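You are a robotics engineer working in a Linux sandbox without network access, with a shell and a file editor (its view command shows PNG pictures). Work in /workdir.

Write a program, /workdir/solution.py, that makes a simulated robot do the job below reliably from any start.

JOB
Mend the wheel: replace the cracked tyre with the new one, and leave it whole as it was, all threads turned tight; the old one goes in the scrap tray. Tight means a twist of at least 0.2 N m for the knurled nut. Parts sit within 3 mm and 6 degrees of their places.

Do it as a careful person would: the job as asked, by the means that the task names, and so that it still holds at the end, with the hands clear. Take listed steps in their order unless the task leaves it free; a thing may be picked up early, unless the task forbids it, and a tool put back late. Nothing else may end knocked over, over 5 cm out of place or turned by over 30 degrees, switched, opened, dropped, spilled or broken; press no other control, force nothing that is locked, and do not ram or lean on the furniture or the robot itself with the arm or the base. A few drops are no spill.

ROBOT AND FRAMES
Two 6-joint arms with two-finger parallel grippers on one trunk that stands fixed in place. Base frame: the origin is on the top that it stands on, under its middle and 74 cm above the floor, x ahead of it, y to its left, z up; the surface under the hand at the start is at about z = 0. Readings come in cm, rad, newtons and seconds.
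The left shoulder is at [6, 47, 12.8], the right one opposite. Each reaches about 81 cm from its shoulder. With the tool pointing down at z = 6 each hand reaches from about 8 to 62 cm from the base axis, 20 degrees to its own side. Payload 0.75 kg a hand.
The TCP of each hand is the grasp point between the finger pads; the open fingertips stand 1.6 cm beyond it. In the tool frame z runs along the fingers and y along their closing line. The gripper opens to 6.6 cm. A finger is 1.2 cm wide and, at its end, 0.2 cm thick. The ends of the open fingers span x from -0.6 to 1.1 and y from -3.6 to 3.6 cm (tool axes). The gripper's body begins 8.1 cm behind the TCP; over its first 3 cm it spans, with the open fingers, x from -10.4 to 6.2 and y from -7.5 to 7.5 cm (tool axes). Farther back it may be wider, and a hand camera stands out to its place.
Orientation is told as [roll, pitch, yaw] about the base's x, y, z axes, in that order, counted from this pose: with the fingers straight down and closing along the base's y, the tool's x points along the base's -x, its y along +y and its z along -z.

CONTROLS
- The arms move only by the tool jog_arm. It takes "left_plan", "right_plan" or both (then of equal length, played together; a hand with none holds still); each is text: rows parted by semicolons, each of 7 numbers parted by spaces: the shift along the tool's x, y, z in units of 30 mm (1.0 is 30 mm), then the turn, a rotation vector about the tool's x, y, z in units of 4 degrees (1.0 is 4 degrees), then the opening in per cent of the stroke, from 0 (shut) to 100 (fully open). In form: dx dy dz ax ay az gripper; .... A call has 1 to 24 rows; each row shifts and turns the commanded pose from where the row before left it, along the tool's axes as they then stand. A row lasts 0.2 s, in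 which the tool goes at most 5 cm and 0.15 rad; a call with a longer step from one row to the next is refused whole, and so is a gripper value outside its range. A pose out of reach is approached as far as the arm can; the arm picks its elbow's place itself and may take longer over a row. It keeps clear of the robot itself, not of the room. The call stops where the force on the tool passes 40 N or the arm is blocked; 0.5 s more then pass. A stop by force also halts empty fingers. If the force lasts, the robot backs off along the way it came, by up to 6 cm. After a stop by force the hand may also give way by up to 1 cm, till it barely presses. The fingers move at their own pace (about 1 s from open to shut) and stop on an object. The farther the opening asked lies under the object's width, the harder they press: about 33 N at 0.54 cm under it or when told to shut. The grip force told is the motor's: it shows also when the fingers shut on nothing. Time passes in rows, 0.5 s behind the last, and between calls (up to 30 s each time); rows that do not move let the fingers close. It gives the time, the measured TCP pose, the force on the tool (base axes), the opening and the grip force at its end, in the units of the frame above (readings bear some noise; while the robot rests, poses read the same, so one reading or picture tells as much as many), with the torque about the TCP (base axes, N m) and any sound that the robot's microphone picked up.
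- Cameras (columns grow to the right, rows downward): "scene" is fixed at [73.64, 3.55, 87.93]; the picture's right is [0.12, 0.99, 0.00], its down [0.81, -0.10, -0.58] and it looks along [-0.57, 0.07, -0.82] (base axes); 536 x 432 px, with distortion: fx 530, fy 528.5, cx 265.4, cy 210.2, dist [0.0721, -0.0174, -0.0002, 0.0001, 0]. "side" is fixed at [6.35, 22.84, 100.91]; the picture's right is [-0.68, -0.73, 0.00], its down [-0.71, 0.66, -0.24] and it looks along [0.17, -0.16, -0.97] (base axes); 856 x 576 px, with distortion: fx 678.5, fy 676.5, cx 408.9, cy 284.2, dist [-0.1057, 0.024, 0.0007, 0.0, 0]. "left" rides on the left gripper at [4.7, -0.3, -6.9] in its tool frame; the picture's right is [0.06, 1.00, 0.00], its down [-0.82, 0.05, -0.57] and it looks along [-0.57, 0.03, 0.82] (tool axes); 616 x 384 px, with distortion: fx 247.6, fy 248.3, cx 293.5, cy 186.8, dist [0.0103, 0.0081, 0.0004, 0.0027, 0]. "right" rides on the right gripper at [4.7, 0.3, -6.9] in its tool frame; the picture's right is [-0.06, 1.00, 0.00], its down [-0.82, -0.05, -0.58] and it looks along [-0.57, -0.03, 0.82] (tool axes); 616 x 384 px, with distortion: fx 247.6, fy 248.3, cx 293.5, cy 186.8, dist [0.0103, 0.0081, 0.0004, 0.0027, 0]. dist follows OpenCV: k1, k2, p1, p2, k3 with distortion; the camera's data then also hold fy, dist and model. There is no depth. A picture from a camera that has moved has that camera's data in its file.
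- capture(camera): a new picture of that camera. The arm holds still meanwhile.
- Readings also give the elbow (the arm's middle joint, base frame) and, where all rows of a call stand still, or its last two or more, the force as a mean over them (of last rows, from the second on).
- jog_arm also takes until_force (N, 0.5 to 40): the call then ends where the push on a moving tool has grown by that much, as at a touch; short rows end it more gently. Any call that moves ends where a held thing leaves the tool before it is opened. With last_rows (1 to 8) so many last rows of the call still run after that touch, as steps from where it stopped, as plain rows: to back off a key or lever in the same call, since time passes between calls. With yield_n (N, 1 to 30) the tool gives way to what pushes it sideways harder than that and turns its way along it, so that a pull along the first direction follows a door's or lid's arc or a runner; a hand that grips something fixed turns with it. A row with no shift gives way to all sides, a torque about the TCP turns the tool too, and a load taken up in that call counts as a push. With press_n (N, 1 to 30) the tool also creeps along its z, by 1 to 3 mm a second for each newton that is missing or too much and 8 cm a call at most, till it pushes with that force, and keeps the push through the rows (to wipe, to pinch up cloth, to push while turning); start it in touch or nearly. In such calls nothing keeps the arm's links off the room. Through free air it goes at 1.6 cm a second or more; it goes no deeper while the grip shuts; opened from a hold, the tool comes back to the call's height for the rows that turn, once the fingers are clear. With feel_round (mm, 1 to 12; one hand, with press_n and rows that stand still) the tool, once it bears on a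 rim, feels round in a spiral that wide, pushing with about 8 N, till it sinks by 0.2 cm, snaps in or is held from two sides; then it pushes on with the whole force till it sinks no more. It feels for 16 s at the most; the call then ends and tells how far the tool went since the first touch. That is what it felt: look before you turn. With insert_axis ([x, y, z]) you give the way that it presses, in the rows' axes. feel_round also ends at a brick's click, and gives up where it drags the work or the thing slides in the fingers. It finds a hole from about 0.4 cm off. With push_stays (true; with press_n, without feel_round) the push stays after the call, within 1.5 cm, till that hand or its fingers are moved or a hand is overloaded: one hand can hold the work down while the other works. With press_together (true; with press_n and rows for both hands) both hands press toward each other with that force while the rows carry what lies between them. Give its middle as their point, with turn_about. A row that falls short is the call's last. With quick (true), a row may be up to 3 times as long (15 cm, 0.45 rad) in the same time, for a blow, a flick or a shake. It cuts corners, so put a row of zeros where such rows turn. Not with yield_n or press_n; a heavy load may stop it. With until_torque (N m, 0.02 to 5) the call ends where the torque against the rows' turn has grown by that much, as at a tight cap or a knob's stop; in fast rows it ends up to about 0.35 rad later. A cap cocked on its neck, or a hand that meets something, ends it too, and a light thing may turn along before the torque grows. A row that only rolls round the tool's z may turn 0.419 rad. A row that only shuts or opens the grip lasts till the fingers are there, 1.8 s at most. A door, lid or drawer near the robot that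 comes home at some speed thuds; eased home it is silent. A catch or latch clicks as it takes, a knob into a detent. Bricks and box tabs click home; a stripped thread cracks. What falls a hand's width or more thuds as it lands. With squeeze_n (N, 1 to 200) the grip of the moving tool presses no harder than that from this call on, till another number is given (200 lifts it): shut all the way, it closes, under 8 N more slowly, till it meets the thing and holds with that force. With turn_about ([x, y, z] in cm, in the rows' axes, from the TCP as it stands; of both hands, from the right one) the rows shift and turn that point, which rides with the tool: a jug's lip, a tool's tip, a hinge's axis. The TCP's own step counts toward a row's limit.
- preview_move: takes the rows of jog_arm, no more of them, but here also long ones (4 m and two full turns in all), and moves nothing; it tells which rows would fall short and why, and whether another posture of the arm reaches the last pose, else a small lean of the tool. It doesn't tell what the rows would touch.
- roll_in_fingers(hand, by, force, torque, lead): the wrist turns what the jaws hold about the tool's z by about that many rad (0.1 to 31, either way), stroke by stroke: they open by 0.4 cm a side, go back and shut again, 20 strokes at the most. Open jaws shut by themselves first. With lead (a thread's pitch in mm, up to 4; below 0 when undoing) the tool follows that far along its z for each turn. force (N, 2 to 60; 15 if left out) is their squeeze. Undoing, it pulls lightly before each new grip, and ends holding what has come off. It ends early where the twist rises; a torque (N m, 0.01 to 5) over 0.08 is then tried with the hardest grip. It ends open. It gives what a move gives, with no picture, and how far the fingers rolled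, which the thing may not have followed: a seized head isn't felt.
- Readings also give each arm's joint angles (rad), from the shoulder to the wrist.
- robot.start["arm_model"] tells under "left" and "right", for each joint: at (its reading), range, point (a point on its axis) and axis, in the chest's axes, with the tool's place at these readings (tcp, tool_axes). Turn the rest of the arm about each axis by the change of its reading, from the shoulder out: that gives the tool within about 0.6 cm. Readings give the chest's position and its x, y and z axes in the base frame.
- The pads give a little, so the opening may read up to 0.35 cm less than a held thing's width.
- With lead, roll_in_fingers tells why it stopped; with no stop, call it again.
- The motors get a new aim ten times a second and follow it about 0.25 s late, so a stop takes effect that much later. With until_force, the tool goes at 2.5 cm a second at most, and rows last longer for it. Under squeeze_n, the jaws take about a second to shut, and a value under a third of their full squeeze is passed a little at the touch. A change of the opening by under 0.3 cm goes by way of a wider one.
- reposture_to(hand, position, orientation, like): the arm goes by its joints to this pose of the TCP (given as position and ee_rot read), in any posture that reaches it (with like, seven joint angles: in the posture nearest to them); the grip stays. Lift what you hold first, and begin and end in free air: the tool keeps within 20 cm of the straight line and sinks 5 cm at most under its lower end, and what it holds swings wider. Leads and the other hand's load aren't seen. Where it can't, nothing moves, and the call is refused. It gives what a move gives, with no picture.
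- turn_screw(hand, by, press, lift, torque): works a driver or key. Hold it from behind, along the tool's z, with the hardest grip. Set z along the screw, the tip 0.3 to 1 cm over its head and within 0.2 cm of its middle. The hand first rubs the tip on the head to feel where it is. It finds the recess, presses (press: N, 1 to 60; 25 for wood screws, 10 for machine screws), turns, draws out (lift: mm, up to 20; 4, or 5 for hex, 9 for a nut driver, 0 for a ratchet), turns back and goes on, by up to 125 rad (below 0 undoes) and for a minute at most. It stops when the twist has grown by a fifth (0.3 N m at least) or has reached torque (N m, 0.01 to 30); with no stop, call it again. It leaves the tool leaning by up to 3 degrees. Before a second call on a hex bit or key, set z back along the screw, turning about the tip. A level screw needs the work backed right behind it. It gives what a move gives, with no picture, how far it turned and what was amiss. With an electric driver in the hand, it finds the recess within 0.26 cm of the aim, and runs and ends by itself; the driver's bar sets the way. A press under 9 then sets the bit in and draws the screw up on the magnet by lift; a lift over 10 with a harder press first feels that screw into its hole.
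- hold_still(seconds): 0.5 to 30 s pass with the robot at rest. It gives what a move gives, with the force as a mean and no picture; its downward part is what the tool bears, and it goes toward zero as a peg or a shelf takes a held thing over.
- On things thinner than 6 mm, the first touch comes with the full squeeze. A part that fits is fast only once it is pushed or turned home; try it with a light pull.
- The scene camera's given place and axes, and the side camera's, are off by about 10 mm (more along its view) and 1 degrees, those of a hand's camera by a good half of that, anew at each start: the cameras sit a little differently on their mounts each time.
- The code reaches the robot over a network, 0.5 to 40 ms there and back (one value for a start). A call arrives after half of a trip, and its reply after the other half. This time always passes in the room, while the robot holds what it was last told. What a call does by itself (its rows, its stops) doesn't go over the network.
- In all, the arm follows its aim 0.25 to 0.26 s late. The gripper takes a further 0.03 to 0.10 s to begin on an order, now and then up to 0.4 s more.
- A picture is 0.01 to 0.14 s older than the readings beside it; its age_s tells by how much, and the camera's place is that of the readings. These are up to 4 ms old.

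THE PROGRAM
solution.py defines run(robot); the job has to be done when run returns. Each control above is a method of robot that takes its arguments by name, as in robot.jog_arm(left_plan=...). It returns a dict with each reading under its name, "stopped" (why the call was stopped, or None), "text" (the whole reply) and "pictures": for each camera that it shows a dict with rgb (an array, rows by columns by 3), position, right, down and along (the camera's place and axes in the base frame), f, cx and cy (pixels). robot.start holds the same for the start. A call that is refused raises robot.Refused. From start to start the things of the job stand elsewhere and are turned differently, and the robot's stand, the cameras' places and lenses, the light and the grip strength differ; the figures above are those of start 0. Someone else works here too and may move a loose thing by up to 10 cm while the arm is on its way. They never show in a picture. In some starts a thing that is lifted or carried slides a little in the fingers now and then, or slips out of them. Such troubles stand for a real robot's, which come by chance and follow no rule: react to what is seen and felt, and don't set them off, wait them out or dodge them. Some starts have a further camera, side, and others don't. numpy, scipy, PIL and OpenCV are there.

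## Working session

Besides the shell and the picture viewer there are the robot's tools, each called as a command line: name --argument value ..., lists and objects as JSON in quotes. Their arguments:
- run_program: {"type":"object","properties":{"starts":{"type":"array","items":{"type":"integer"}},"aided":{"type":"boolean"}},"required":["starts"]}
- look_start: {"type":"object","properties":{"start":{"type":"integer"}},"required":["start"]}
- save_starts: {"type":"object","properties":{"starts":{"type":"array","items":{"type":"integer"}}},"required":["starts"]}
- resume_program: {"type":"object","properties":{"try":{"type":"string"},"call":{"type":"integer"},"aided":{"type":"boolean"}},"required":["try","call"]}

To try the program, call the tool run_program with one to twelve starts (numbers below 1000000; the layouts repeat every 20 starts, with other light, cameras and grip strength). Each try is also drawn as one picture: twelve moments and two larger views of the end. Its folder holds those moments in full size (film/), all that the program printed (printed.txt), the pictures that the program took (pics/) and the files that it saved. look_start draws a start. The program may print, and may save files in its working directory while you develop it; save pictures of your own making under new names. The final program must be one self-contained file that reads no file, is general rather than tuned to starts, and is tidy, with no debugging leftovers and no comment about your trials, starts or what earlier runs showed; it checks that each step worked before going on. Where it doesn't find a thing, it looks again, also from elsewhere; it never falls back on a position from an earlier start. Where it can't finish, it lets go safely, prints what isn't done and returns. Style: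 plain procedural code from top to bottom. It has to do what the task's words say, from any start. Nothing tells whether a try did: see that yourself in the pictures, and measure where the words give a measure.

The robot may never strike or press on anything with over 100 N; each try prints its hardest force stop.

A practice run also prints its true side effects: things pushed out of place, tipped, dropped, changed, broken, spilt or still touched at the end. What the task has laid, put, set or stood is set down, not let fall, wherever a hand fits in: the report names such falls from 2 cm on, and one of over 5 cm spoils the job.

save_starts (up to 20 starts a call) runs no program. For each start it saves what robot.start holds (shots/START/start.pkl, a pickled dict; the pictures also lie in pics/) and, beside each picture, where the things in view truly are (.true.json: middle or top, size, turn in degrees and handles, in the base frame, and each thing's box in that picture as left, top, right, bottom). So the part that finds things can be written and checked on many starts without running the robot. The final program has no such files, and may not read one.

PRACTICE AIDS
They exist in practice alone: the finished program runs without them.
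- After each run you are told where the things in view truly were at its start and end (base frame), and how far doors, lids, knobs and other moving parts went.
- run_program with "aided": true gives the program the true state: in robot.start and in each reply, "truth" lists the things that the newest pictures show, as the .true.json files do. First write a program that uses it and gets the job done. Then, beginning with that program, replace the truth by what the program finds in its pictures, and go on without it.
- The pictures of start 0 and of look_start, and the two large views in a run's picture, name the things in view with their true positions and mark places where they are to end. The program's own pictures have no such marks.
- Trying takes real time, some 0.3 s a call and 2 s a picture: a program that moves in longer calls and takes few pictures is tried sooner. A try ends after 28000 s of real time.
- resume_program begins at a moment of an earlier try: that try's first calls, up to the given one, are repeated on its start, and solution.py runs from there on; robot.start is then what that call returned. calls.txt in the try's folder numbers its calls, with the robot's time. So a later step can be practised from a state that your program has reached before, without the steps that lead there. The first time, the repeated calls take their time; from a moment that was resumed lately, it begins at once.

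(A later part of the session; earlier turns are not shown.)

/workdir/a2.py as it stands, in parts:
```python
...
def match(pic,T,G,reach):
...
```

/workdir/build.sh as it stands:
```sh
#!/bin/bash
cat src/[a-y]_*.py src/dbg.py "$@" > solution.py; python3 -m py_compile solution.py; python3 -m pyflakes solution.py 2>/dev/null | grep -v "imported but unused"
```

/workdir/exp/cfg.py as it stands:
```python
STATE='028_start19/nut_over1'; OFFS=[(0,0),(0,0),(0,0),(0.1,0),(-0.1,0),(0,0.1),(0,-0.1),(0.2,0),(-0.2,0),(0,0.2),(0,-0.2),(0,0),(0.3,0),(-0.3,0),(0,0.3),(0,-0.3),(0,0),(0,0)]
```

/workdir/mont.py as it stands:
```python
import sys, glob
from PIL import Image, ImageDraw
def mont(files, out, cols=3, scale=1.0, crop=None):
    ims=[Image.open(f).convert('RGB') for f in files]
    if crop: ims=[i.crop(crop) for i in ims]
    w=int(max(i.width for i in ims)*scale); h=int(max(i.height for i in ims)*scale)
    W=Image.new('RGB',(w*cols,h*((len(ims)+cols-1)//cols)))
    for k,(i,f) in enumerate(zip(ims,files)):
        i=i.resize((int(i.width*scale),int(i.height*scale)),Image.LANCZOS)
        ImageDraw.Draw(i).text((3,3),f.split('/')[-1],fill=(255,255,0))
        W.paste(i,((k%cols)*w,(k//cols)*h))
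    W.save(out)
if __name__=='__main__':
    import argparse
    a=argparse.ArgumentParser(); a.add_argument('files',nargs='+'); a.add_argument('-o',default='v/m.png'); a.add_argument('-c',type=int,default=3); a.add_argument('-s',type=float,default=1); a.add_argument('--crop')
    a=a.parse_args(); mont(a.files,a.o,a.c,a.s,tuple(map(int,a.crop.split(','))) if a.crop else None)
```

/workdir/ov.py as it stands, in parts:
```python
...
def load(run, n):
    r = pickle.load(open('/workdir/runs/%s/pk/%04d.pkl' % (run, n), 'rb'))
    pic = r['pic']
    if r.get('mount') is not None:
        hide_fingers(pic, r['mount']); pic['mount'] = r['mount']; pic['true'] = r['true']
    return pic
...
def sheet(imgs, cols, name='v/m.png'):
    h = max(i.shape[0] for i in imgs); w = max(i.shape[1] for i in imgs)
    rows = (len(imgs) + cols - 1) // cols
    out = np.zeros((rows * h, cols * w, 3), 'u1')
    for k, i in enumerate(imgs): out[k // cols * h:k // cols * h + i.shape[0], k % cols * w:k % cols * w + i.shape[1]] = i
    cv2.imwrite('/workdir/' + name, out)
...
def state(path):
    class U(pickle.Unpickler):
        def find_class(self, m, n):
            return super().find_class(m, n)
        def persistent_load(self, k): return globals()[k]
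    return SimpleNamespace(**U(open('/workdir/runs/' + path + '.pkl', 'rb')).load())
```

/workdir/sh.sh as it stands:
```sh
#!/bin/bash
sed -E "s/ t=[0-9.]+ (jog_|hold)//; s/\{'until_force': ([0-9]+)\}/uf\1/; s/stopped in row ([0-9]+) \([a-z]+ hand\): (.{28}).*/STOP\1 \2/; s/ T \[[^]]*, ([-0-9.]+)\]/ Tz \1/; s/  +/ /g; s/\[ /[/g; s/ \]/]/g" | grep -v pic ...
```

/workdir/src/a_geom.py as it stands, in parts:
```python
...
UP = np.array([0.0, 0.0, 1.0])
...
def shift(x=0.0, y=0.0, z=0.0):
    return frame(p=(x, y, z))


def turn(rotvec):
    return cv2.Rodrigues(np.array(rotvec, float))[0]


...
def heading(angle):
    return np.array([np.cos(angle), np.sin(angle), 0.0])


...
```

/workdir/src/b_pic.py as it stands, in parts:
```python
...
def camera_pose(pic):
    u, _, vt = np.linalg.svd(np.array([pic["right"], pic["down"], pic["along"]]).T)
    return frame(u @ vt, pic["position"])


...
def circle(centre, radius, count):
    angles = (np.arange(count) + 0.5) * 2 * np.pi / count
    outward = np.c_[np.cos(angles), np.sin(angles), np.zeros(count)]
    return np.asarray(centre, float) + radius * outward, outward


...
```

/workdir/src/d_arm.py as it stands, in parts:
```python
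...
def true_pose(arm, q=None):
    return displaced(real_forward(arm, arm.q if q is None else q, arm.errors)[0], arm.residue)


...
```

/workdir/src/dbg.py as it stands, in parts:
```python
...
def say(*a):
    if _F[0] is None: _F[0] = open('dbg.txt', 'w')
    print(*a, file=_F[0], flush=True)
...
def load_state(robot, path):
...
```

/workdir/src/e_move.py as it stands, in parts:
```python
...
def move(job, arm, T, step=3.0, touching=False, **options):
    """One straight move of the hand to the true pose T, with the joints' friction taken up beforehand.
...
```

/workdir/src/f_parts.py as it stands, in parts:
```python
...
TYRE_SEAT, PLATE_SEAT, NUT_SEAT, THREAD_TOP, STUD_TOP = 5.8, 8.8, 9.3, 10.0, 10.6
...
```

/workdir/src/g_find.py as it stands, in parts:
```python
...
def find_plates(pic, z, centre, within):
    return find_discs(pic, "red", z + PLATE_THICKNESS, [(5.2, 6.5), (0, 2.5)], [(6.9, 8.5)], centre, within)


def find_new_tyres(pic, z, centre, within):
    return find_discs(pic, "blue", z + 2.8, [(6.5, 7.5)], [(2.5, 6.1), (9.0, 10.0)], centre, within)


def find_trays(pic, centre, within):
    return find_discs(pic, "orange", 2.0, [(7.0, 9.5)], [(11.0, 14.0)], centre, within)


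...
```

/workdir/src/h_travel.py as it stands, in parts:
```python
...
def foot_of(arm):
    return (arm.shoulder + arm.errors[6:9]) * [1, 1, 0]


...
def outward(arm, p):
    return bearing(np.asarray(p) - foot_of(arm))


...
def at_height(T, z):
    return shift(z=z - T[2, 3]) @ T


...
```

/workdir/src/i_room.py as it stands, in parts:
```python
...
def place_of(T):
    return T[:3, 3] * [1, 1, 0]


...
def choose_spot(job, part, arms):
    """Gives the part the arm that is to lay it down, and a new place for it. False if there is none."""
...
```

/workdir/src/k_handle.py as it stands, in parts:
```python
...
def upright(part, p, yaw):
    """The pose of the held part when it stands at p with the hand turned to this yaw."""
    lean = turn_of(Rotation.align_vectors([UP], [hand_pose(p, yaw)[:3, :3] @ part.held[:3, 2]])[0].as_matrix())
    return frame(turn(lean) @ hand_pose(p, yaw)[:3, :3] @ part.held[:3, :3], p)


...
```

resume_program --try "028_start19" --call 330 --aided true

```text
start 19: the program ran to its end; ended at 727 s after 157 calls; force stops 0; side effects: wh nut0 is still touched; picture: runs/031_start19/film.png
truly, at the start (base frame, cm): new tyre middle [31.6, -29.5, 1.5], turned -57.0 degrees; clamp plate middle [31.5, 0.5, 9.9], turned -90.0 degrees; knurled nut middle [35.5, 0.5, 10.7], turned -90.0 degrees; knurled nut middle [29.5, 4.0, 10.7], turned -90.0 degrees; knurled nut middle [29.5, -3.0, 10.7], turned -90.0 degrees; cracked tyre middle [31.5, 0.5, 7.3], turned -90.0 degrees; scrap top [34.0, 28.5, 0.4], turned -90.0 degrees; scrap tray middle [34.0, 28.5, 1.5], turned -90.0 degrees; leaflet middle [59.8, 8.9, 13.3], turned -76.0 degrees
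truly, at the end (base frame, cm): new tyre middle [31.6, 0.4, 7.3], turned -50.0 degrees; clamp plate middle [31.6, 0.5, 9.9], turned -90.0 degrees; knurled nut middle [35.5, 0.3, 13.5], turned 85.0 degrees; knurled nut middle [8.1, 18.5, 1.4], turned 87.0 degrees; knurled nut middle [29.5, -3.0, 10.7], turned 80.0 degrees; cracked tyre middle [34.0, 28.6, 1.9], turned -44.0 degrees; scrap top [34.1, 28.5, 0.4], turned -90.0 degrees; leaflet middle [59.8, 8.9, 13.3], turned -76.0 degrees; scrap tray middle [34.1, 28.5, 1.5], turned -90.0 degrees
```

```bash
cd /workdir; grep -E 'RES|stud|wheel' runs/031*/dbg.txt | sed -E 's/  +/ /g' | cut -c1-200
```

```text
 wheel 99 0.86 [ 0.01 0.07 -0.16 -0.24 1.07 0.38]
 stud 26 0.84 [-0.06 0.05 0. ]
RES (0, 0) [ 0.07 0.07 11.23] [-0.05 0.05 10.07] F [ 7.1 -12.5 1.1] piv [-0.01 -0.02 0.94 1.45]
RES (0, 0) [ 0. -0.03 11.15] [-0.08 -0.04 10.41] F [ 4.6 -8. 2.3] piv [-0.01 -0. 0.1 0.06]
RES (0, 0) [-0.11 0.04 11.06] [-0.07 0. 10.3 ] F [ 3.9 -10. 2.3] piv [-0.03 0. -0.01 -0.76]
 wheel 100 0.85 [-0.01 0.02 -0.05 0.02 0.12 -0.13]
 stud 28 0.90 [-0.06 0.05 0. ]
RES (0.1, 0) [ 0.09 -0. 11.02] [ 0.23 -0.04 10.51] F [ 6.9 -9.8 3.7] piv [-0.01 0. 0.03 -0.32]
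RES (-0.1, 0) [-0.05 0.04 11.03] [-0.05 0.04 10.09] F [ 6.1 -11.5 1.2] piv [-0. -0. 0.09 0.02]
RES (0, 0.1) [-0.03 0.07 11.03] [ 0.01 0.1 10.43] F [ 5. -11.2 2.1] piv [ 0. 0. -0.01 -0.01]
 wheel 97 0.84 [ 0. -0.01 -0.03 -0.02 0.13 -0.11]
 stud 26 0.84 [-0.06 0.04 0. ]
RES (0, -0.1) [ 0.16 -0.21 11.3 ] [ 0.07 -0.18 10.48] F [ 4.3 -9.7 4.4] piv [-0.01 0. -0.05 -0.15]
RES (0.2, 0) [ 0.18 0.01 10.92] [ 0.3 -0.01 10.5 ] F [ 5.6 -10.8 1.8] piv [-0.01 0.01 -0.16 -0.26]
RES (-0.2, 0) [-0.12 0.04 11.42] [0.02 0.07 9.94] F [ 5.4 -6.7 3.6] piv [ 0.02 -0.03 1.16 1.52]
 wheel 94 0.84 [ 0.06 -0.03 0.02 0.1 0.01 -0.26]
 stud 28 0.90 [-0.06 0.03 0. ]
RES (0, 0.2) [ 0.1 0.2 11.16] [-0.01 -0. 10.38] F [ 5.3 -8.6 1.5] piv [-0.01 0. -0.12 -0.11]
RES (0, -0.2) [ 0.03 -0.2 11.05] [ 0.03 -0.2 10.51] F [ 4.8 -8.4 2.9] piv [ 0.01 0. -0.04 0.17]
RES (0, 0) [-0.05 -0.04 10.96] [ 0.05 -0.02 10.45] F [ 5.2 -8.8 2.7] piv [ 0. -0.01 0.12 -0.03]
 wheel 97 0.85 [ 0. 0.01 -0.01 -0.05 0.01 -0.06]
 stud 26 0.84 [-0.06 0.02 0. ]
RES (0.3, 0) [ 0.22 -0.04 11.01] [ 0.43 -0.04 10.58] F [ 4.3 -9.1 1.9] piv [-0.01 -0. 0.01 -0.04]
RES (-0.3, 0) [-0.27 0.06 11.01] [-0.16 0.02 10.46] F [ 3.5 -8. 3.8] piv [ 0.01 -0. -0.01 0.08]
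RES (0, 0.3) [ 0.01 0.33 11.1 ] [ 0.05 0.29 10.52] F [ 4.5 -8.1 5.2] piv [-0.01 -0.01 0.12 -0.06]
 wheel 99 0.85 [-0. -0.03 0. 0.07 0.02 -0.03]
 stud 28 0.90 [-0.05 0.03 0. ]
RES (0, -0.3) [-0.03 -0.32 11.07] [ 0.05 -0.45 10.51] F [ 4.3 -7.8 2. ] piv [-0.02 -0. 0.14 -0.35]
RES (0, 0) [-0.04 0.01 11.13] [ 0.19 0.01 10.52] F [ 4.6 -9. 2.7] piv [ 0.02 0.01 -0.33 0.29]
RES (0, 0) [ 0.17 -0.08 11.34] [ 0.29 -0.13 10.61] F [ 2.3 -4.6 -0.6] piv [-0.01 0. -0.01 -0.13]
```

```bash
cd /workdir && cat > exp/sv.py <<'EOF'

def run(robot):
    job = load_state(robot, STATE)
    nut = [n for n in job.nuts if n.held is not None][0]; arm = nut.arm
    yaw = outward(arm, nut.home[:3, 3]); R = turn(yaw * UP)
    p = place_of(nut.home) + R @ [0, 1.6, 0]
    goal = upright(nut, p, yaw)
    for k in range(8):
        move(job, arm, shift(*0.7 * heading(yaw)) @ at_height(goal, STUD_TOP + 2.6) @ inv(nut.held))
        out = []
        for z in (2.0, 1.5, 1.1, 0.7, 0.3, 0.0, -0.3, -0.6):
            move(job, arm, at_height(goal, STUD_TOP + z) @ inv(nut.held), 3.0 if k % 2 else 0.15)
            out.append(R.T @ ((true_pose(arm) @ nut.held)[:3, 3] - p) - (STUD_TOP + z) * UP)
        say('RES', k, *['%3.0f %3.0f %3.0f |' % tuple(100 * o) for o in out])
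EOF
./build.sh exp/sv.py exp/cfg.py
```

```text
(no output)
```

resume_program --try "028_start19" --call 330 --aided true

```text
start 19: the program ran to its end; ended at 646 s after 73 calls; force stops 0; side effects: wh nut0 is still touched; picture: runs/032_start19/film.png
truly, at the start (base frame, cm): new tyre middle [31.6, -29.5, 1.5], turned -57.0 degrees; clamp plate middle [31.5, 0.5, 9.9], turned -90.0 degrees; knurled nut middle [35.5, 0.5, 10.7], turned -90.0 degrees; knurled nut middle [29.5, 4.0, 10.7], turned -90.0 degrees; knurled nut middle [29.5, -3.0, 10.7], turned -90.0 degrees; cracked tyre middle [31.5, 0.5, 7.3], turned -90.0 degrees; scrap top [34.0, 28.5, 0.4], turned -90.0 degrees; scrap tray middle [34.0, 28.5, 1.5], turned -90.0 degrees; leaflet middle [59.8, 8.9, 13.3], turned -76.0 degrees
truly, at the end (base frame, cm): new tyre middle [31.6, 0.4, 7.3], turned -50.0 degrees; clamp plate middle [31.6, 0.5, 9.9], turned -90.0 degrees; knurled nut middle [37.0, 1.4, 11.8], turned 89.0 degrees; knurled nut middle [8.1, 18.5, 1.4], turned 87.0 degrees; knurled nut middle [29.5, -3.0, 10.7], turned 80.0 degrees; cracked tyre middle [34.0, 28.6, 1.9], turned -44.0 degrees; scrap top [34.1, 28.5, 0.4], turned -90.0 degrees; leaflet middle [59.8, 8.9, 13.3], turned -76.0 degrees; scrap tray middle [34.1, 28.5, 1.5], turned -90.0 degrees
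```

```bash
cd /workdir; grep -E 'RES|stud|wheel' runs/032*/dbg.txt | cut -c1-200
```

```text
RES 0  -1 -29 -50 |   0 -15   2 |   1  12  -0 |  -3  16  -6 |   8   4   3 | -10   1  29 |   5   6   8 |   9  -1  23 |
RES 1 -58  -4 -115 |   0  -4  25 |  17   4  26 | -13  -3   2 |   7  -5  22 |   0  -5   9 |   2  -6   5 |   0   0  35 |
RES 2 -11  -8 -69 | -13   1  -7 |   2   4  28 |  -0   1  -1 |   5   3  14 |  -6   1 -16 |  -4   1  11 |   3   2   2 |
RES 3 -43  -7  45 |  29  -8  60 |  -5   8  -1 |  -9  -8 -18 |   5 -18  22 |  -7  -3 -44 |  -1   4  -6 |   2   7  -1 |
RES 4 -17  -7  -5 |   4  -3  19 | -10  -8  -2 |  -1 -11  -6 |   4  -0 -12 |  -0   1   8 |  -8   4  -8 |   1   4  65 |
RES 5 -48   7 -27 |  28   6  51 |  -1   1 -16 |   3   1  14 |   5  -5 -12 |  -7  -6  -5 |  -3  -7  13 |  11  -7  -3 |
RES 6  -9   9 -21 |  -3   2   8 |   1  -4   1 |  -2  -4 -15 |   3  -3  15 |   1  -0  34 |  -0   9 -24 |  -2   8   5 |
RES 7   5   3 -23 |  -2 -10   1 |   3  -4  -0 |  -3 -11   4 |   3  -5  -1 | -10   4  -2 |  -5  18  50 |   7  14  50 |
```

```bash
cd /workdir && cat > t4.py <<'EOF'
import re,glob,numpy as np
rows=[]
pat=re.compile(r'#\d+ t=\S+ jog_ (.) \[([^\]]*)\] yaw \S+ lean \[[^\]]*\] F \[([^\]]*)\] T \S+ \S+ \S+ gap (\S+) (\S+) ?(.*)')
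for f in glob.glob('runs/028_*/dbg.txt'):
    prev={}
    for l in open(f):
        m=pat.match(l)
        if not m: continue
        h=m.group(1); p=np.array(m.group(2).split(),float); F=np.array(m.group(3).split(),float)
        if h in prev:
            d=p-prev[h]
            if d[2]<-0.4 and np.hypot(*d[:2])<0.5*abs(d[2]) and 'until' not in m.group(6):
                rows.append((np.hypot(p[0]-6,abs(p[1])-47 if (p[1]>0)==(h=='l') else abs(p[1])+47),p[2],F[2]))
        prev[h]=p
rows=np.array(rows)
for lo in range(20,60,5):
    s=rows[(rows[:,0]>=lo)&(rows[:,0]<lo+5)]
    if len(s): print(lo,len(s),np.percentile(s[:,2],[0,10,50,90,100]).round(1))
EOF
python3 t4.py; for s in 10 13 15; do grep -B5 'OVER.*new tyre' runs/028_start$s/dbg.txt | ./sh.sh 120 | tail -4; grep -B4 'OVER.*plate' runs/028_start$s/dbg.txt | ./sh.sh 120 | tail -4; done
```

```text
20 9 [1.1 1.3 2.4 2.9 3.2]
25 42 [-2.1 -0.5  1.7  2.3  2.9]
30 72 [-2.  -1.   1.6  2.4  3.2]
35 44 [-1.8 -0.8  1.8  2.5  2.9]
40 48 [-4.1 -1.5  1.   2.3  8.6]
45 78 [-2.8 -1.1  1.4  2.3  3.1]
50 69 [-2.8 -1.4  1.   2.3  5.1]
55 14 [-2.6  0.2  1.   2.   2.9]
#229 r [22.14 -11.18 11.6] yaw 30.8 lean [-1.5 -1.8] F [0.5 2.6 -2.4] Tz 0.04 gap 1.98 32.9 
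#230 r [22.24 -10.97 7.77] yaw 31.5 lean [-1.3 -0.9] F [-0.1 -1.5 9.6] Tz 0.09 gap 1.98 33.4 uf15 
#231 r [22.26 -10.84 7.81] yaw 31.6 lean [-1.3 -0.5] F [-0.4 0.1 -4.5] Tz 0.03 gap 1.98 32.9 
 OVER -0.14 new tyre 0
#253 r [18.51 -5.72 13.3] yaw 60.1 lean [-0.4 0.6] F [0.3 0.6 -4.8] Tz -0.03 gap 1.91 33.2 
#254 r [18.48 -5.69 10.96] yaw 60.3 lean [-0. 0.6] F [-1.1 1.7 1.9] Tz -0.03 gap 1.91 33.2 uf15 
#255 r [18.48 -5.77 10.96] yaw 60.3 lean [0.2 0.6] F [1.1 1.8 -3.6] Tz 0.0 gap 1.91 32.7 
 OVER -0.01 plate 0
#219 r [35.5 -2.89 7.79] yaw 30.3 lean [-1.7 -0.3] F [-1.8 -2.2 2.6] Tz -0.07 gap 1.97 33.1 uf15 
#220 r [35.5 -2.88 7.75] yaw 30.4 lean [-1.7 -0.2] F [1.4 3.3 12.7] Tz -0.02 gap 1.97 33.3 uf15 
#221 r [35.49 -2.89 7.77] yaw 30.4 lean [-1.7 -0.2] F [7.9 12.9 0.5] Tz -0.05 gap 1.97 33.0 
 OVER -0.07 new tyre 0
#243 l [31.9 2.78 13.32] yaw -60.7 lean [-0.1 0.1] F [-0.6 -1.2 -4.5] Tz 0.0 gap 1.88 32.6 
#244 l [31.99 2.73 11.43] yaw -60.1 lean [0. -0.8] F [-0.2 -1.3 0.] Tz 0.0 gap 1.88 32.9 uf15 
#245 l [31.99 2.71 11.41] yaw -60.3 lean [-0. -0.9] F [-0.3 -0.2 -4.8] Tz -0.06 gap 1.88 33.0 
 OVER 0.25 plate 0
#233 r [17.26 -5.9 8.62] yaw 89.8 lean [2.6 6.2] F [-0.3 0.1 -0.9] Tz 0.0 gap 1.9 32.8 uf15 STOP19 the force on the tool
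#234 r [17.25 -6.05 8.65] yaw 89.9 lean [2.3 5.4] F [-0.1 -3.2 -3.4] Tz 0.07 gap 1.92 33.1 uf15 STOP5 the force on the t
#235 r [17.27 -6.07 8.62] yaw 89.5 lean [1.8 4.6] F [0.1 0.9 -0.7] Tz 0.01 gap 1.91 33.0 uf15 STOP4 the force on the too
 OVER 0.23 new tyre 0
#267 r [23.96 -6.31 13.35] yaw 58.6 lean [-0.4 -0.1] F [0. -0.8 -4.] Tz 0.0 gap 1.9 33.2 
#268 r [23.89 -6.23 11.04] yaw 58.5 lean [-0.6 0.4] F [0. -0.8 12.3] Tz -0.08 gap 1.9 33.1 uf15 
#269 r [23.89 -6.23 11.05] yaw 58.7 lean [-0.5 0.5] F [1.9 3.6 0.6] Tz 0.04 gap 1.9 32.9 
 OVER -0.00 plate 0
```

```bash
cd /workdir && grep -n -E '=====|picture' runs/028_start13/dbg.txt | awk '/=====/{print; next} {printf "%s ", $1}' | sed -E 's/[0-9]+:#/#/g' | cut -c1-300 | head -12; ls runs/028_start13/film | head -20; python3 mont.py runs/028_start13/film/*06* runs/028_start13/film/*07* -c 2 2>&1 | tail -1
```

```text
1:===== find the parts
#3 #5 #7 #9 #11 #13 #16 #18 #20 #22 #24 37:===== take the nuts off
#27 #56 #58 #62 #68 #73 #97 #99 #103 #110 #114 #140 #142 #146 #152 185:===== take the plate off
#156 #164 #166 #170 #175 215:===== scrap the cracked tyre
#178 #184 #190 #194 #195 246:===== fit the new tyre
#202 #204 #206 #210 #214 #224 281:===== fit the plate
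#228 #230 #233 #235 #239 #248 316:===== fit and tighten the nuts
#251 #253 #256 #259 #262 #263 #326 #329 #331 #334 #337 #340 #341 #385 #389 #391 #394 #397 #400 #401 #463 566:===== clear the hands
00_0s.png
01_47s.png
02_102s.png
03_165s.png
04_272s.png
05_422s.png
06_504s.png
07_571s.png
08_604s.png
09_658s.png
10_696s.png
11_739s.png
```

```bash
cd /workdir && cat > t5.py <<'EOF'
exec(open('ov.py').read())
sheet([load('028_start13',n)['rgb'][...,::-1] for n in (11,184,190,214,224,463)],2)
EOF
python3 t5.py
```

```text
(no output)
```

View /workdir/v/m.png

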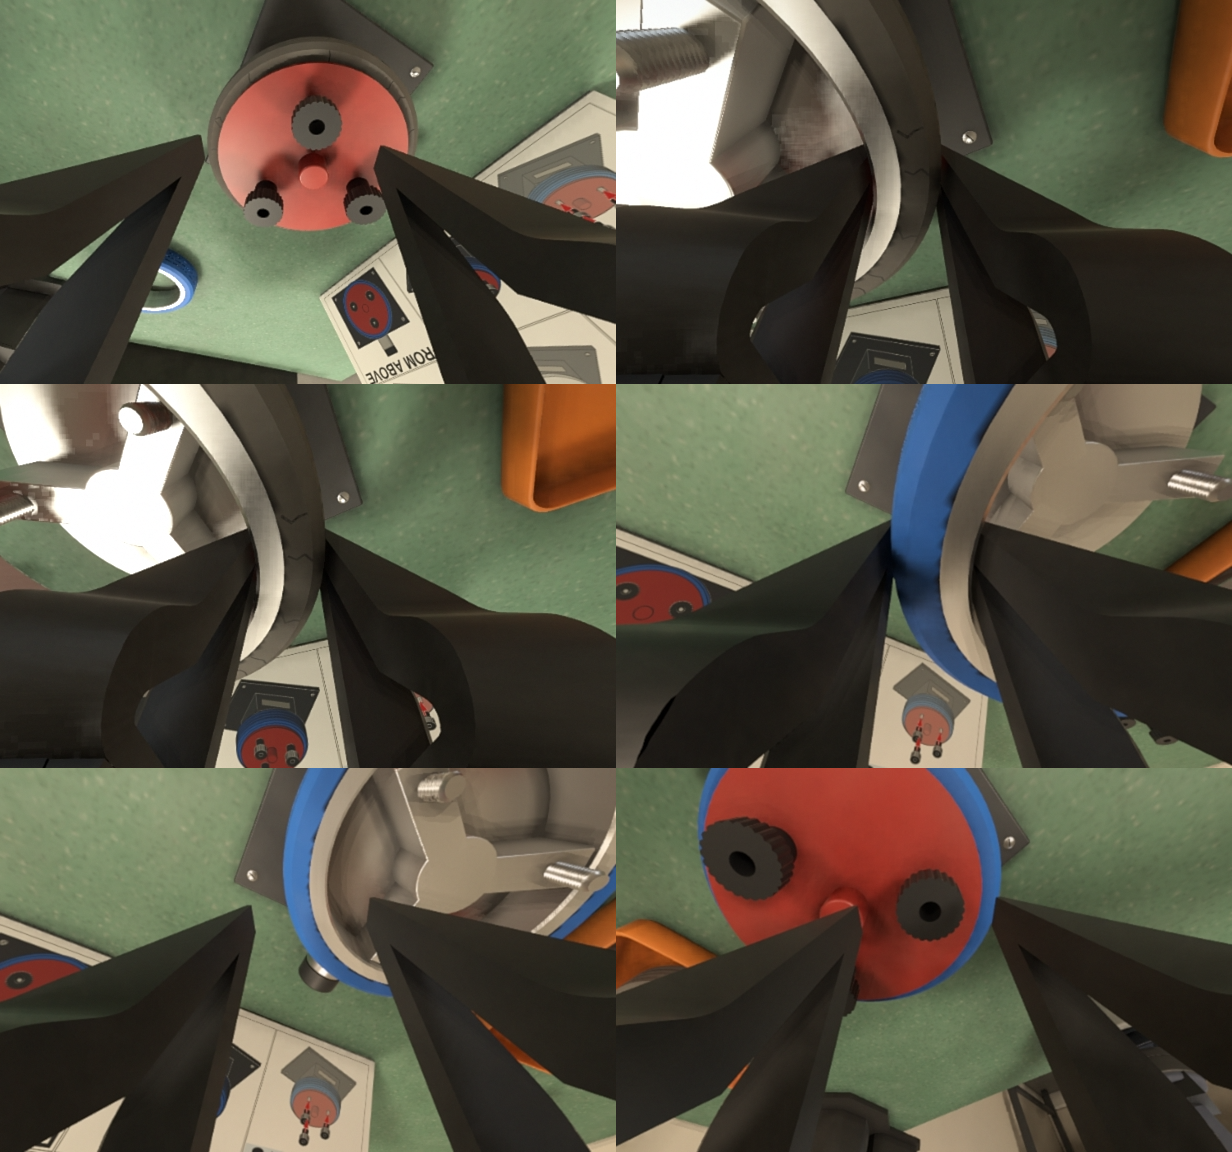

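View /workdir/runs/028_start13/film/05_422s.png

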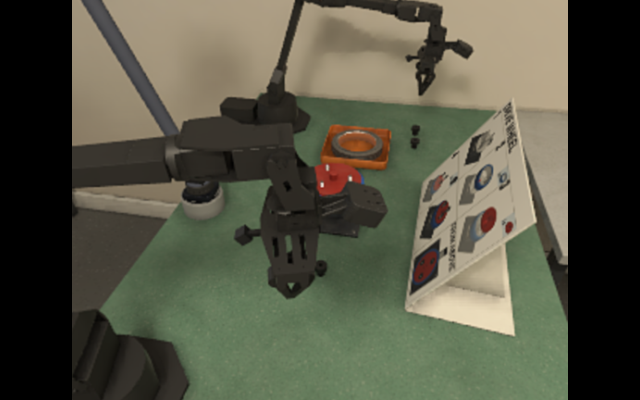

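```bash
cd /workdir && grep -h -B4 DROPPED runs/028_start16/dbg.txt runs/028_start11/dbg.txt runs/023_*/dbg.txt | grep -v picture | sed -E "s/\[\('.*//; s/ T \[[^]]*\]//; s/  +/ /g" | cut -c1-330; python3 - <<'EOF'
exec(open('ov.py').read())
job=state('028_start16/drop57')
for a in job.arms.values(): print(a.name, a.limits.round(2).tolist(), a.q.round(2), a.errors[6:9])
print([ (p.name, p.spots) for p in job.parts])
EOF
```

```text
#53 t=103.0 jog_ r [ 33.8 -44.74 15.23] yaw 0.1 lean [-0.3 2.1] F [-3.1 0.6 -1.1] gap 2.48 31.9 
#54 t=105.3 jog_ r [ 34. -44.98 6.88] yaw -0.1 lean [1.2 0.2] F [-1.5 -0.6 -1.4] gap 0.0 24.2 stopped in row 4 (right hand): the held thing left the tool; the commanded pose is now the measured one
 gap 0.0 
#56 t=106.7 jog_ r [ 34.1 -45.02 6.89] yaw 0.0 lean [1.5 0. ] F [-1.3 -0.3 -0.5] gap 4.44 0.1 
 DROPPED nut [ 34.02 -44.97 4.07] 
--
#215 t=391.6 jog_ r [ 18.76 -28.96 15.69] yaw 90.7 lean [-0.4 -0.5] F [-0.2 0.2 -3.1] gap 0.0 11.3 
#216 t=392.4 jog_ r [ 18.76 -28.88 15.74] yaw 90.6 lean [-0.3 -0.5] F [ 0.1 -1. -0.2] gap 0.0 23.0 stopped in row 2 (right hand): the held thing left the tool; the commanded pose is now the measured one
 gap 0.0 
#218 t=393.7 jog_ r [ 18.75 -28.88 15.74] yaw 90.6 lean [-0.3 -0.5] F [1.1 1.1 0. ] gap 3.81 0.1 
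 DROPPED new tyre [ 12.19 -29.09 13.82] 
--
#236 t=412.1 jog_ r [ 22.99 -27.59 15.83] yaw 101.3 lean [0.1 0.1] F [-0.3 0.1 -2.5] gap 0.01 25.9 
#237 t=412.8 jog_ r [ 22.99 -27.6 15.88] yaw 101.3 lean [ 0. -0.1] F [1.1 0.8 0.5] gap 0.01 26.2 stopped in row 1 (right hand): the held thing left the tool; the commanded pose is now the measured one
 gap 0.01 
#239 t=413.9 jog_ r [ 22.99 -27.6 15.88] yaw 101.3 lean [ 0.1 -0. ] F [0.1 0.3 0. ] gap 3.83 0.1 
 DROPPED new tyre [ 16.59 -29.2 13.72] 
--
#247 t=427.0 jog_ l [50.71 48.04 15.73] yaw 0.3 lean [ 0.2 -0.1] F [ 0.7 -1. -3.8] gap 0.0 25.9 
#248 t=427.8 jog_ l [50.72 48.07 15.85] yaw 0.1 lean [ 0.2 -0.1] F [-0.9 0.6 -0.2] gap 0.0 26.4 stopped in row 2 (left hand): the held thing left the tool; the commanded pose is now the measured one
 gap 0.0 
#250 t=429.1 jog_ l [50.72 48.09 15.85] yaw 0.1 lean [0.2 0. ] F [ 0.4 -0.1 -1.2] gap 4.0 0.2 
 DROPPED plate [50.72 48.1 13.67] 
left [[-3.05, 3.05], [-1.82, 1.22], [0.03, 3.11], [-3.05, 3.05], [-1.83, 2.2], [-3.05, 3.05]] [ 0.34 -0.29  1.83  0.02  1.69  0.02] [-1.866 -0.591 -0.082]
right [[-3.05, 3.05], [-1.82, 1.22], [0.03, 3.11], [-3.05, 3.05], [-1.83, 2.2], [-3.05, 3.05]] [ 0.13 -0.13  2.28 -0.05  0.94  0.05] [ 0.825 -1.113  0.036]
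[('nut', [array([38., 42.,  0.])]), ('nut', [array([49., 45.,  0.])]), ('nut', [array([ 34., -45.,   0.])]), ('plate', [array([47., 34.,  0.])]), ('cracked tyre', []), ('new tyre', [])]
```

```bash
cd /workdir && cat > t6.py <<'EOF'
exec(open('ov.py').read())
import sys
imgs=[]
for run in sys.argv[1:]:
    job=state(run+'/step1')
    if os.environ.get('RE'):
        for p in job.parts: p.spots=[]
        if not hasattr(job,'inland'):
            hull=np.zeros(job.free.shape,'u1'); cv2.fillConvexPoly(hull,cv2.convexHull(cv2.findNonZero((job.free>2).astype('u1'))),1)
            job.inland=cv2.distanceTransform(np.pad(hull,1),cv2.DIST_L2,5)[1:-1,1:-1]
        for part in [job.plate]+job.nuts: choose_spot(job,part,job.arms.values())
    img=np.dstack([np.clip(job.headroom*6,0,120),(job.free>0)*140,np.zeros_like(job.free)]).astype('u1')
    s=3; img=cv2.resize(img,None,fx=s,fy=s,interpolation=cv2.INTER_NEAREST)
    def px(p): return (int((p[1]+70.5)*s),int((p[0]+50.5)*s))
    for part in job.parts:
        for p in part.spots: cv2.circle(img,px(p),int(part.kind.radius*s),(0,0,255) if part.arm.name=='left' else (0,255,255),-1)
    cv2.circle(img,px(job.wheel[:3,3]),7*s,(255,255,255),1)
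    for a in job.arms.values(): cv2.circle(img,px(foot_of(a)),20*s,(200,200,200),1)
    imgs.append(img[35*s:135*s])
sheet(imgs,3)
EOF
python3 t6.py 028_start9 028_start10 028_start11 028_start12 028_start13 028_start14 028_start16 028_start17 028_start19
```

```text
(no output)
```

View /workdir/v/m.png

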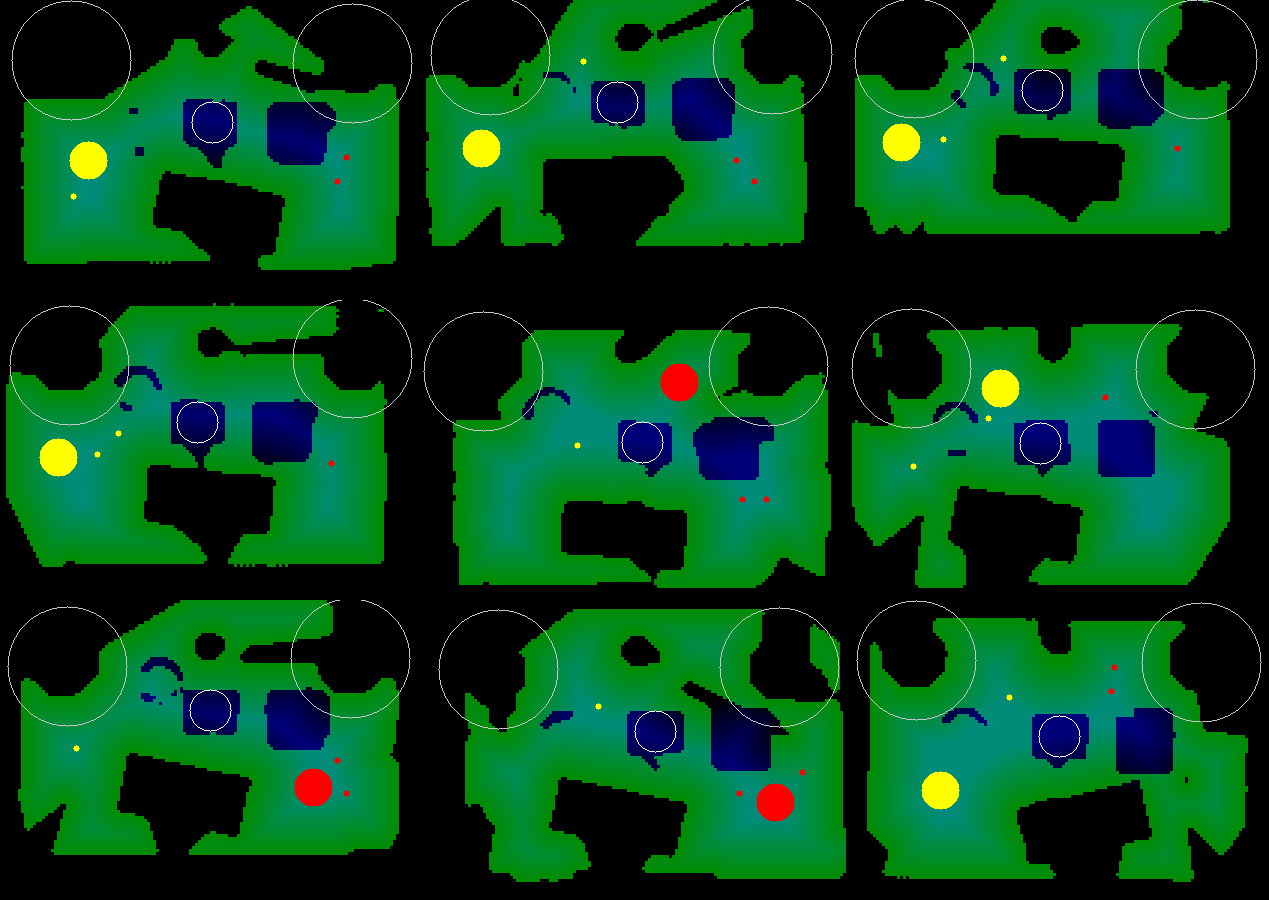

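```bash
cd /workdir && cat > t7.py <<'EOF'
exec(open('ov.py').read())
import re,collections
S=collections.defaultdict(list); Z=collections.defaultdict(list)
for f in glob.glob('runs/028_*/dbg.txt')+glob.glob('runs/023_*/dbg.txt'):
    for l in open(f):
        m=re.match(r'   (see|held) (nut|plate|new tyre|cracked tyre) (\d+) (\S+) \[([^\]]*)\]',l)
        if m:
            v=np.array(m.group(5).split(),float); key=m.group(1)+' '+m.group(2)+(' wheel' if m.group(1)=='see' and v[2]>4 else '')
            S[key].append((int(m.group(3)),float(m.group(4))))
            if m.group(1)=='see' and float(m.group(4))>0.55:
                R=turn(np.radians(v[3:])); Z[key].append((v[2],np.degrees(np.arccos(R[2,2]))))
        elif l.startswith('mount'): S['mount'].append((0,float(l.split()[-1])))
        elif l.startswith('   tray'): S['tray'].append((int(l.split()[1]),float(l.split()[2])))
for k,v in sorted(S.items()):
    v=np.array(v); print('%-22s n=%3d hits'%(k,len(v)),np.percentile(v[:,0],[0,5,50]).round(),'share',np.percentile(v[:,1],[0,5,20,50]).round(2),*(['z',np.percentile(np.array(Z[k])[:,0],[0,50,100]).round(2),'tilt',np.array(Z[k])[:,1].max().round(1)] if Z[k] else []))
sc=[]
for d in glob.glob('runs/028_*'):
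    run=d[5:]; job=state(run+'/step1')
    pic=[r['pic'] for r in (pickle.load(open(f,'rb')) for f in sorted(glob.glob(d+'/pk/*.pkl'))[:2]) if 'h' not in r][0]; pic['pose']=camera_pose(pic)
    sc.append([x[0][0] if x else 0 for x in (find_plates(pic,PLATE_SEAT,[25,0],25),find_new_tyres(pic,0,job.wheel[:3,3],45),find_trays(pic,job.wheel[:3,3],45))]+[x[1][0] if len(x)>1 else 0 for x in (find_plates(pic,PLATE_SEAT,[25,0],25),find_new_tyres(pic,0,job.wheel[:3,3],45),find_trays(pic,job.wheel[:3,3],45))])
print(np.array(sc).T.round(2))
EOF
python3 t7.py
```

```text
held cracked tyre      n= 68 hits [ 8. 30. 37.] share [0.22 0.99 1.   1.  ]
held new tyre          n= 39 hits [20. 43. 50.] share [0.33 0.78 0.84 0.87]
held nut               n=330 hits [29. 48. 59.] share [0.46 0.75 0.84 0.9 ]
held plate             n= 99 hits [ 5. 56. 73.] share [0.07 0.79 0.88 0.92]
mount                  n= 40 hits [0. 0. 0.] share [0.85 0.92 0.94 0.97]
see new tyre           n= 62 hits [47. 53. 77.] share [0.66 0.7  0.78 0.89] z [-0.29 -0.02  0.14] tilt 1.6
see new tyre wheel     n= 18 hits [83. 83. 96.] share [0.76 0.79 0.81 0.84] z [5.67 5.81 6.02] tilt 1.3
see nut                n=275 hits [ 0.  5. 85.] share [0.   0.05 0.5  0.92] z [-0.22  0.03  0.47] tilt 1.5
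see nut wheel          n= 51 hits [75. 80. 91.] share [0.82 0.88 0.95 0.98] z [9.2  9.36 9.52] tilt 1.1
see plate              n= 80 hits [  2.  82. 111.] share [0.02 0.85 0.92 0.94] z [-0.41 -0.05  0.1 ] tilt 0.9
see plate wheel        n= 18 hits [ 83.  90. 101.] share [0.93 0.93 0.94 0.96] z [8.78 8.82 9.  ] tilt 0.5
tray                   n= 41 hits [ 6.  9. 20.] share [0.9 1.  1.  1. ]
[[0.73 0.72 0.74 0.75 0.84 0.77 0.81 0.85 0.81 0.82 0.7  0.58]
 [0.8  0.64 0.41 0.78 0.84 0.88 0.82 0.77 0.86 0.79 0.74 0.7 ]
 [0.68 0.61 0.7  0.65 0.77 0.72 0.72 0.67 0.78 0.77 0.6  0.68]
 [0.34 0.34 0.33 0.33 0.36 0.34 0.35 0.32 0.35 0.36 0.33 0.36]
 [0.   0.   0.   0.   0.   0.   0.   0.   0.   0.   0.   0.  ]
 [0.   0.   0.   0.   0.   0.   0.   0.   0.   0.   0.   0.25]]
```

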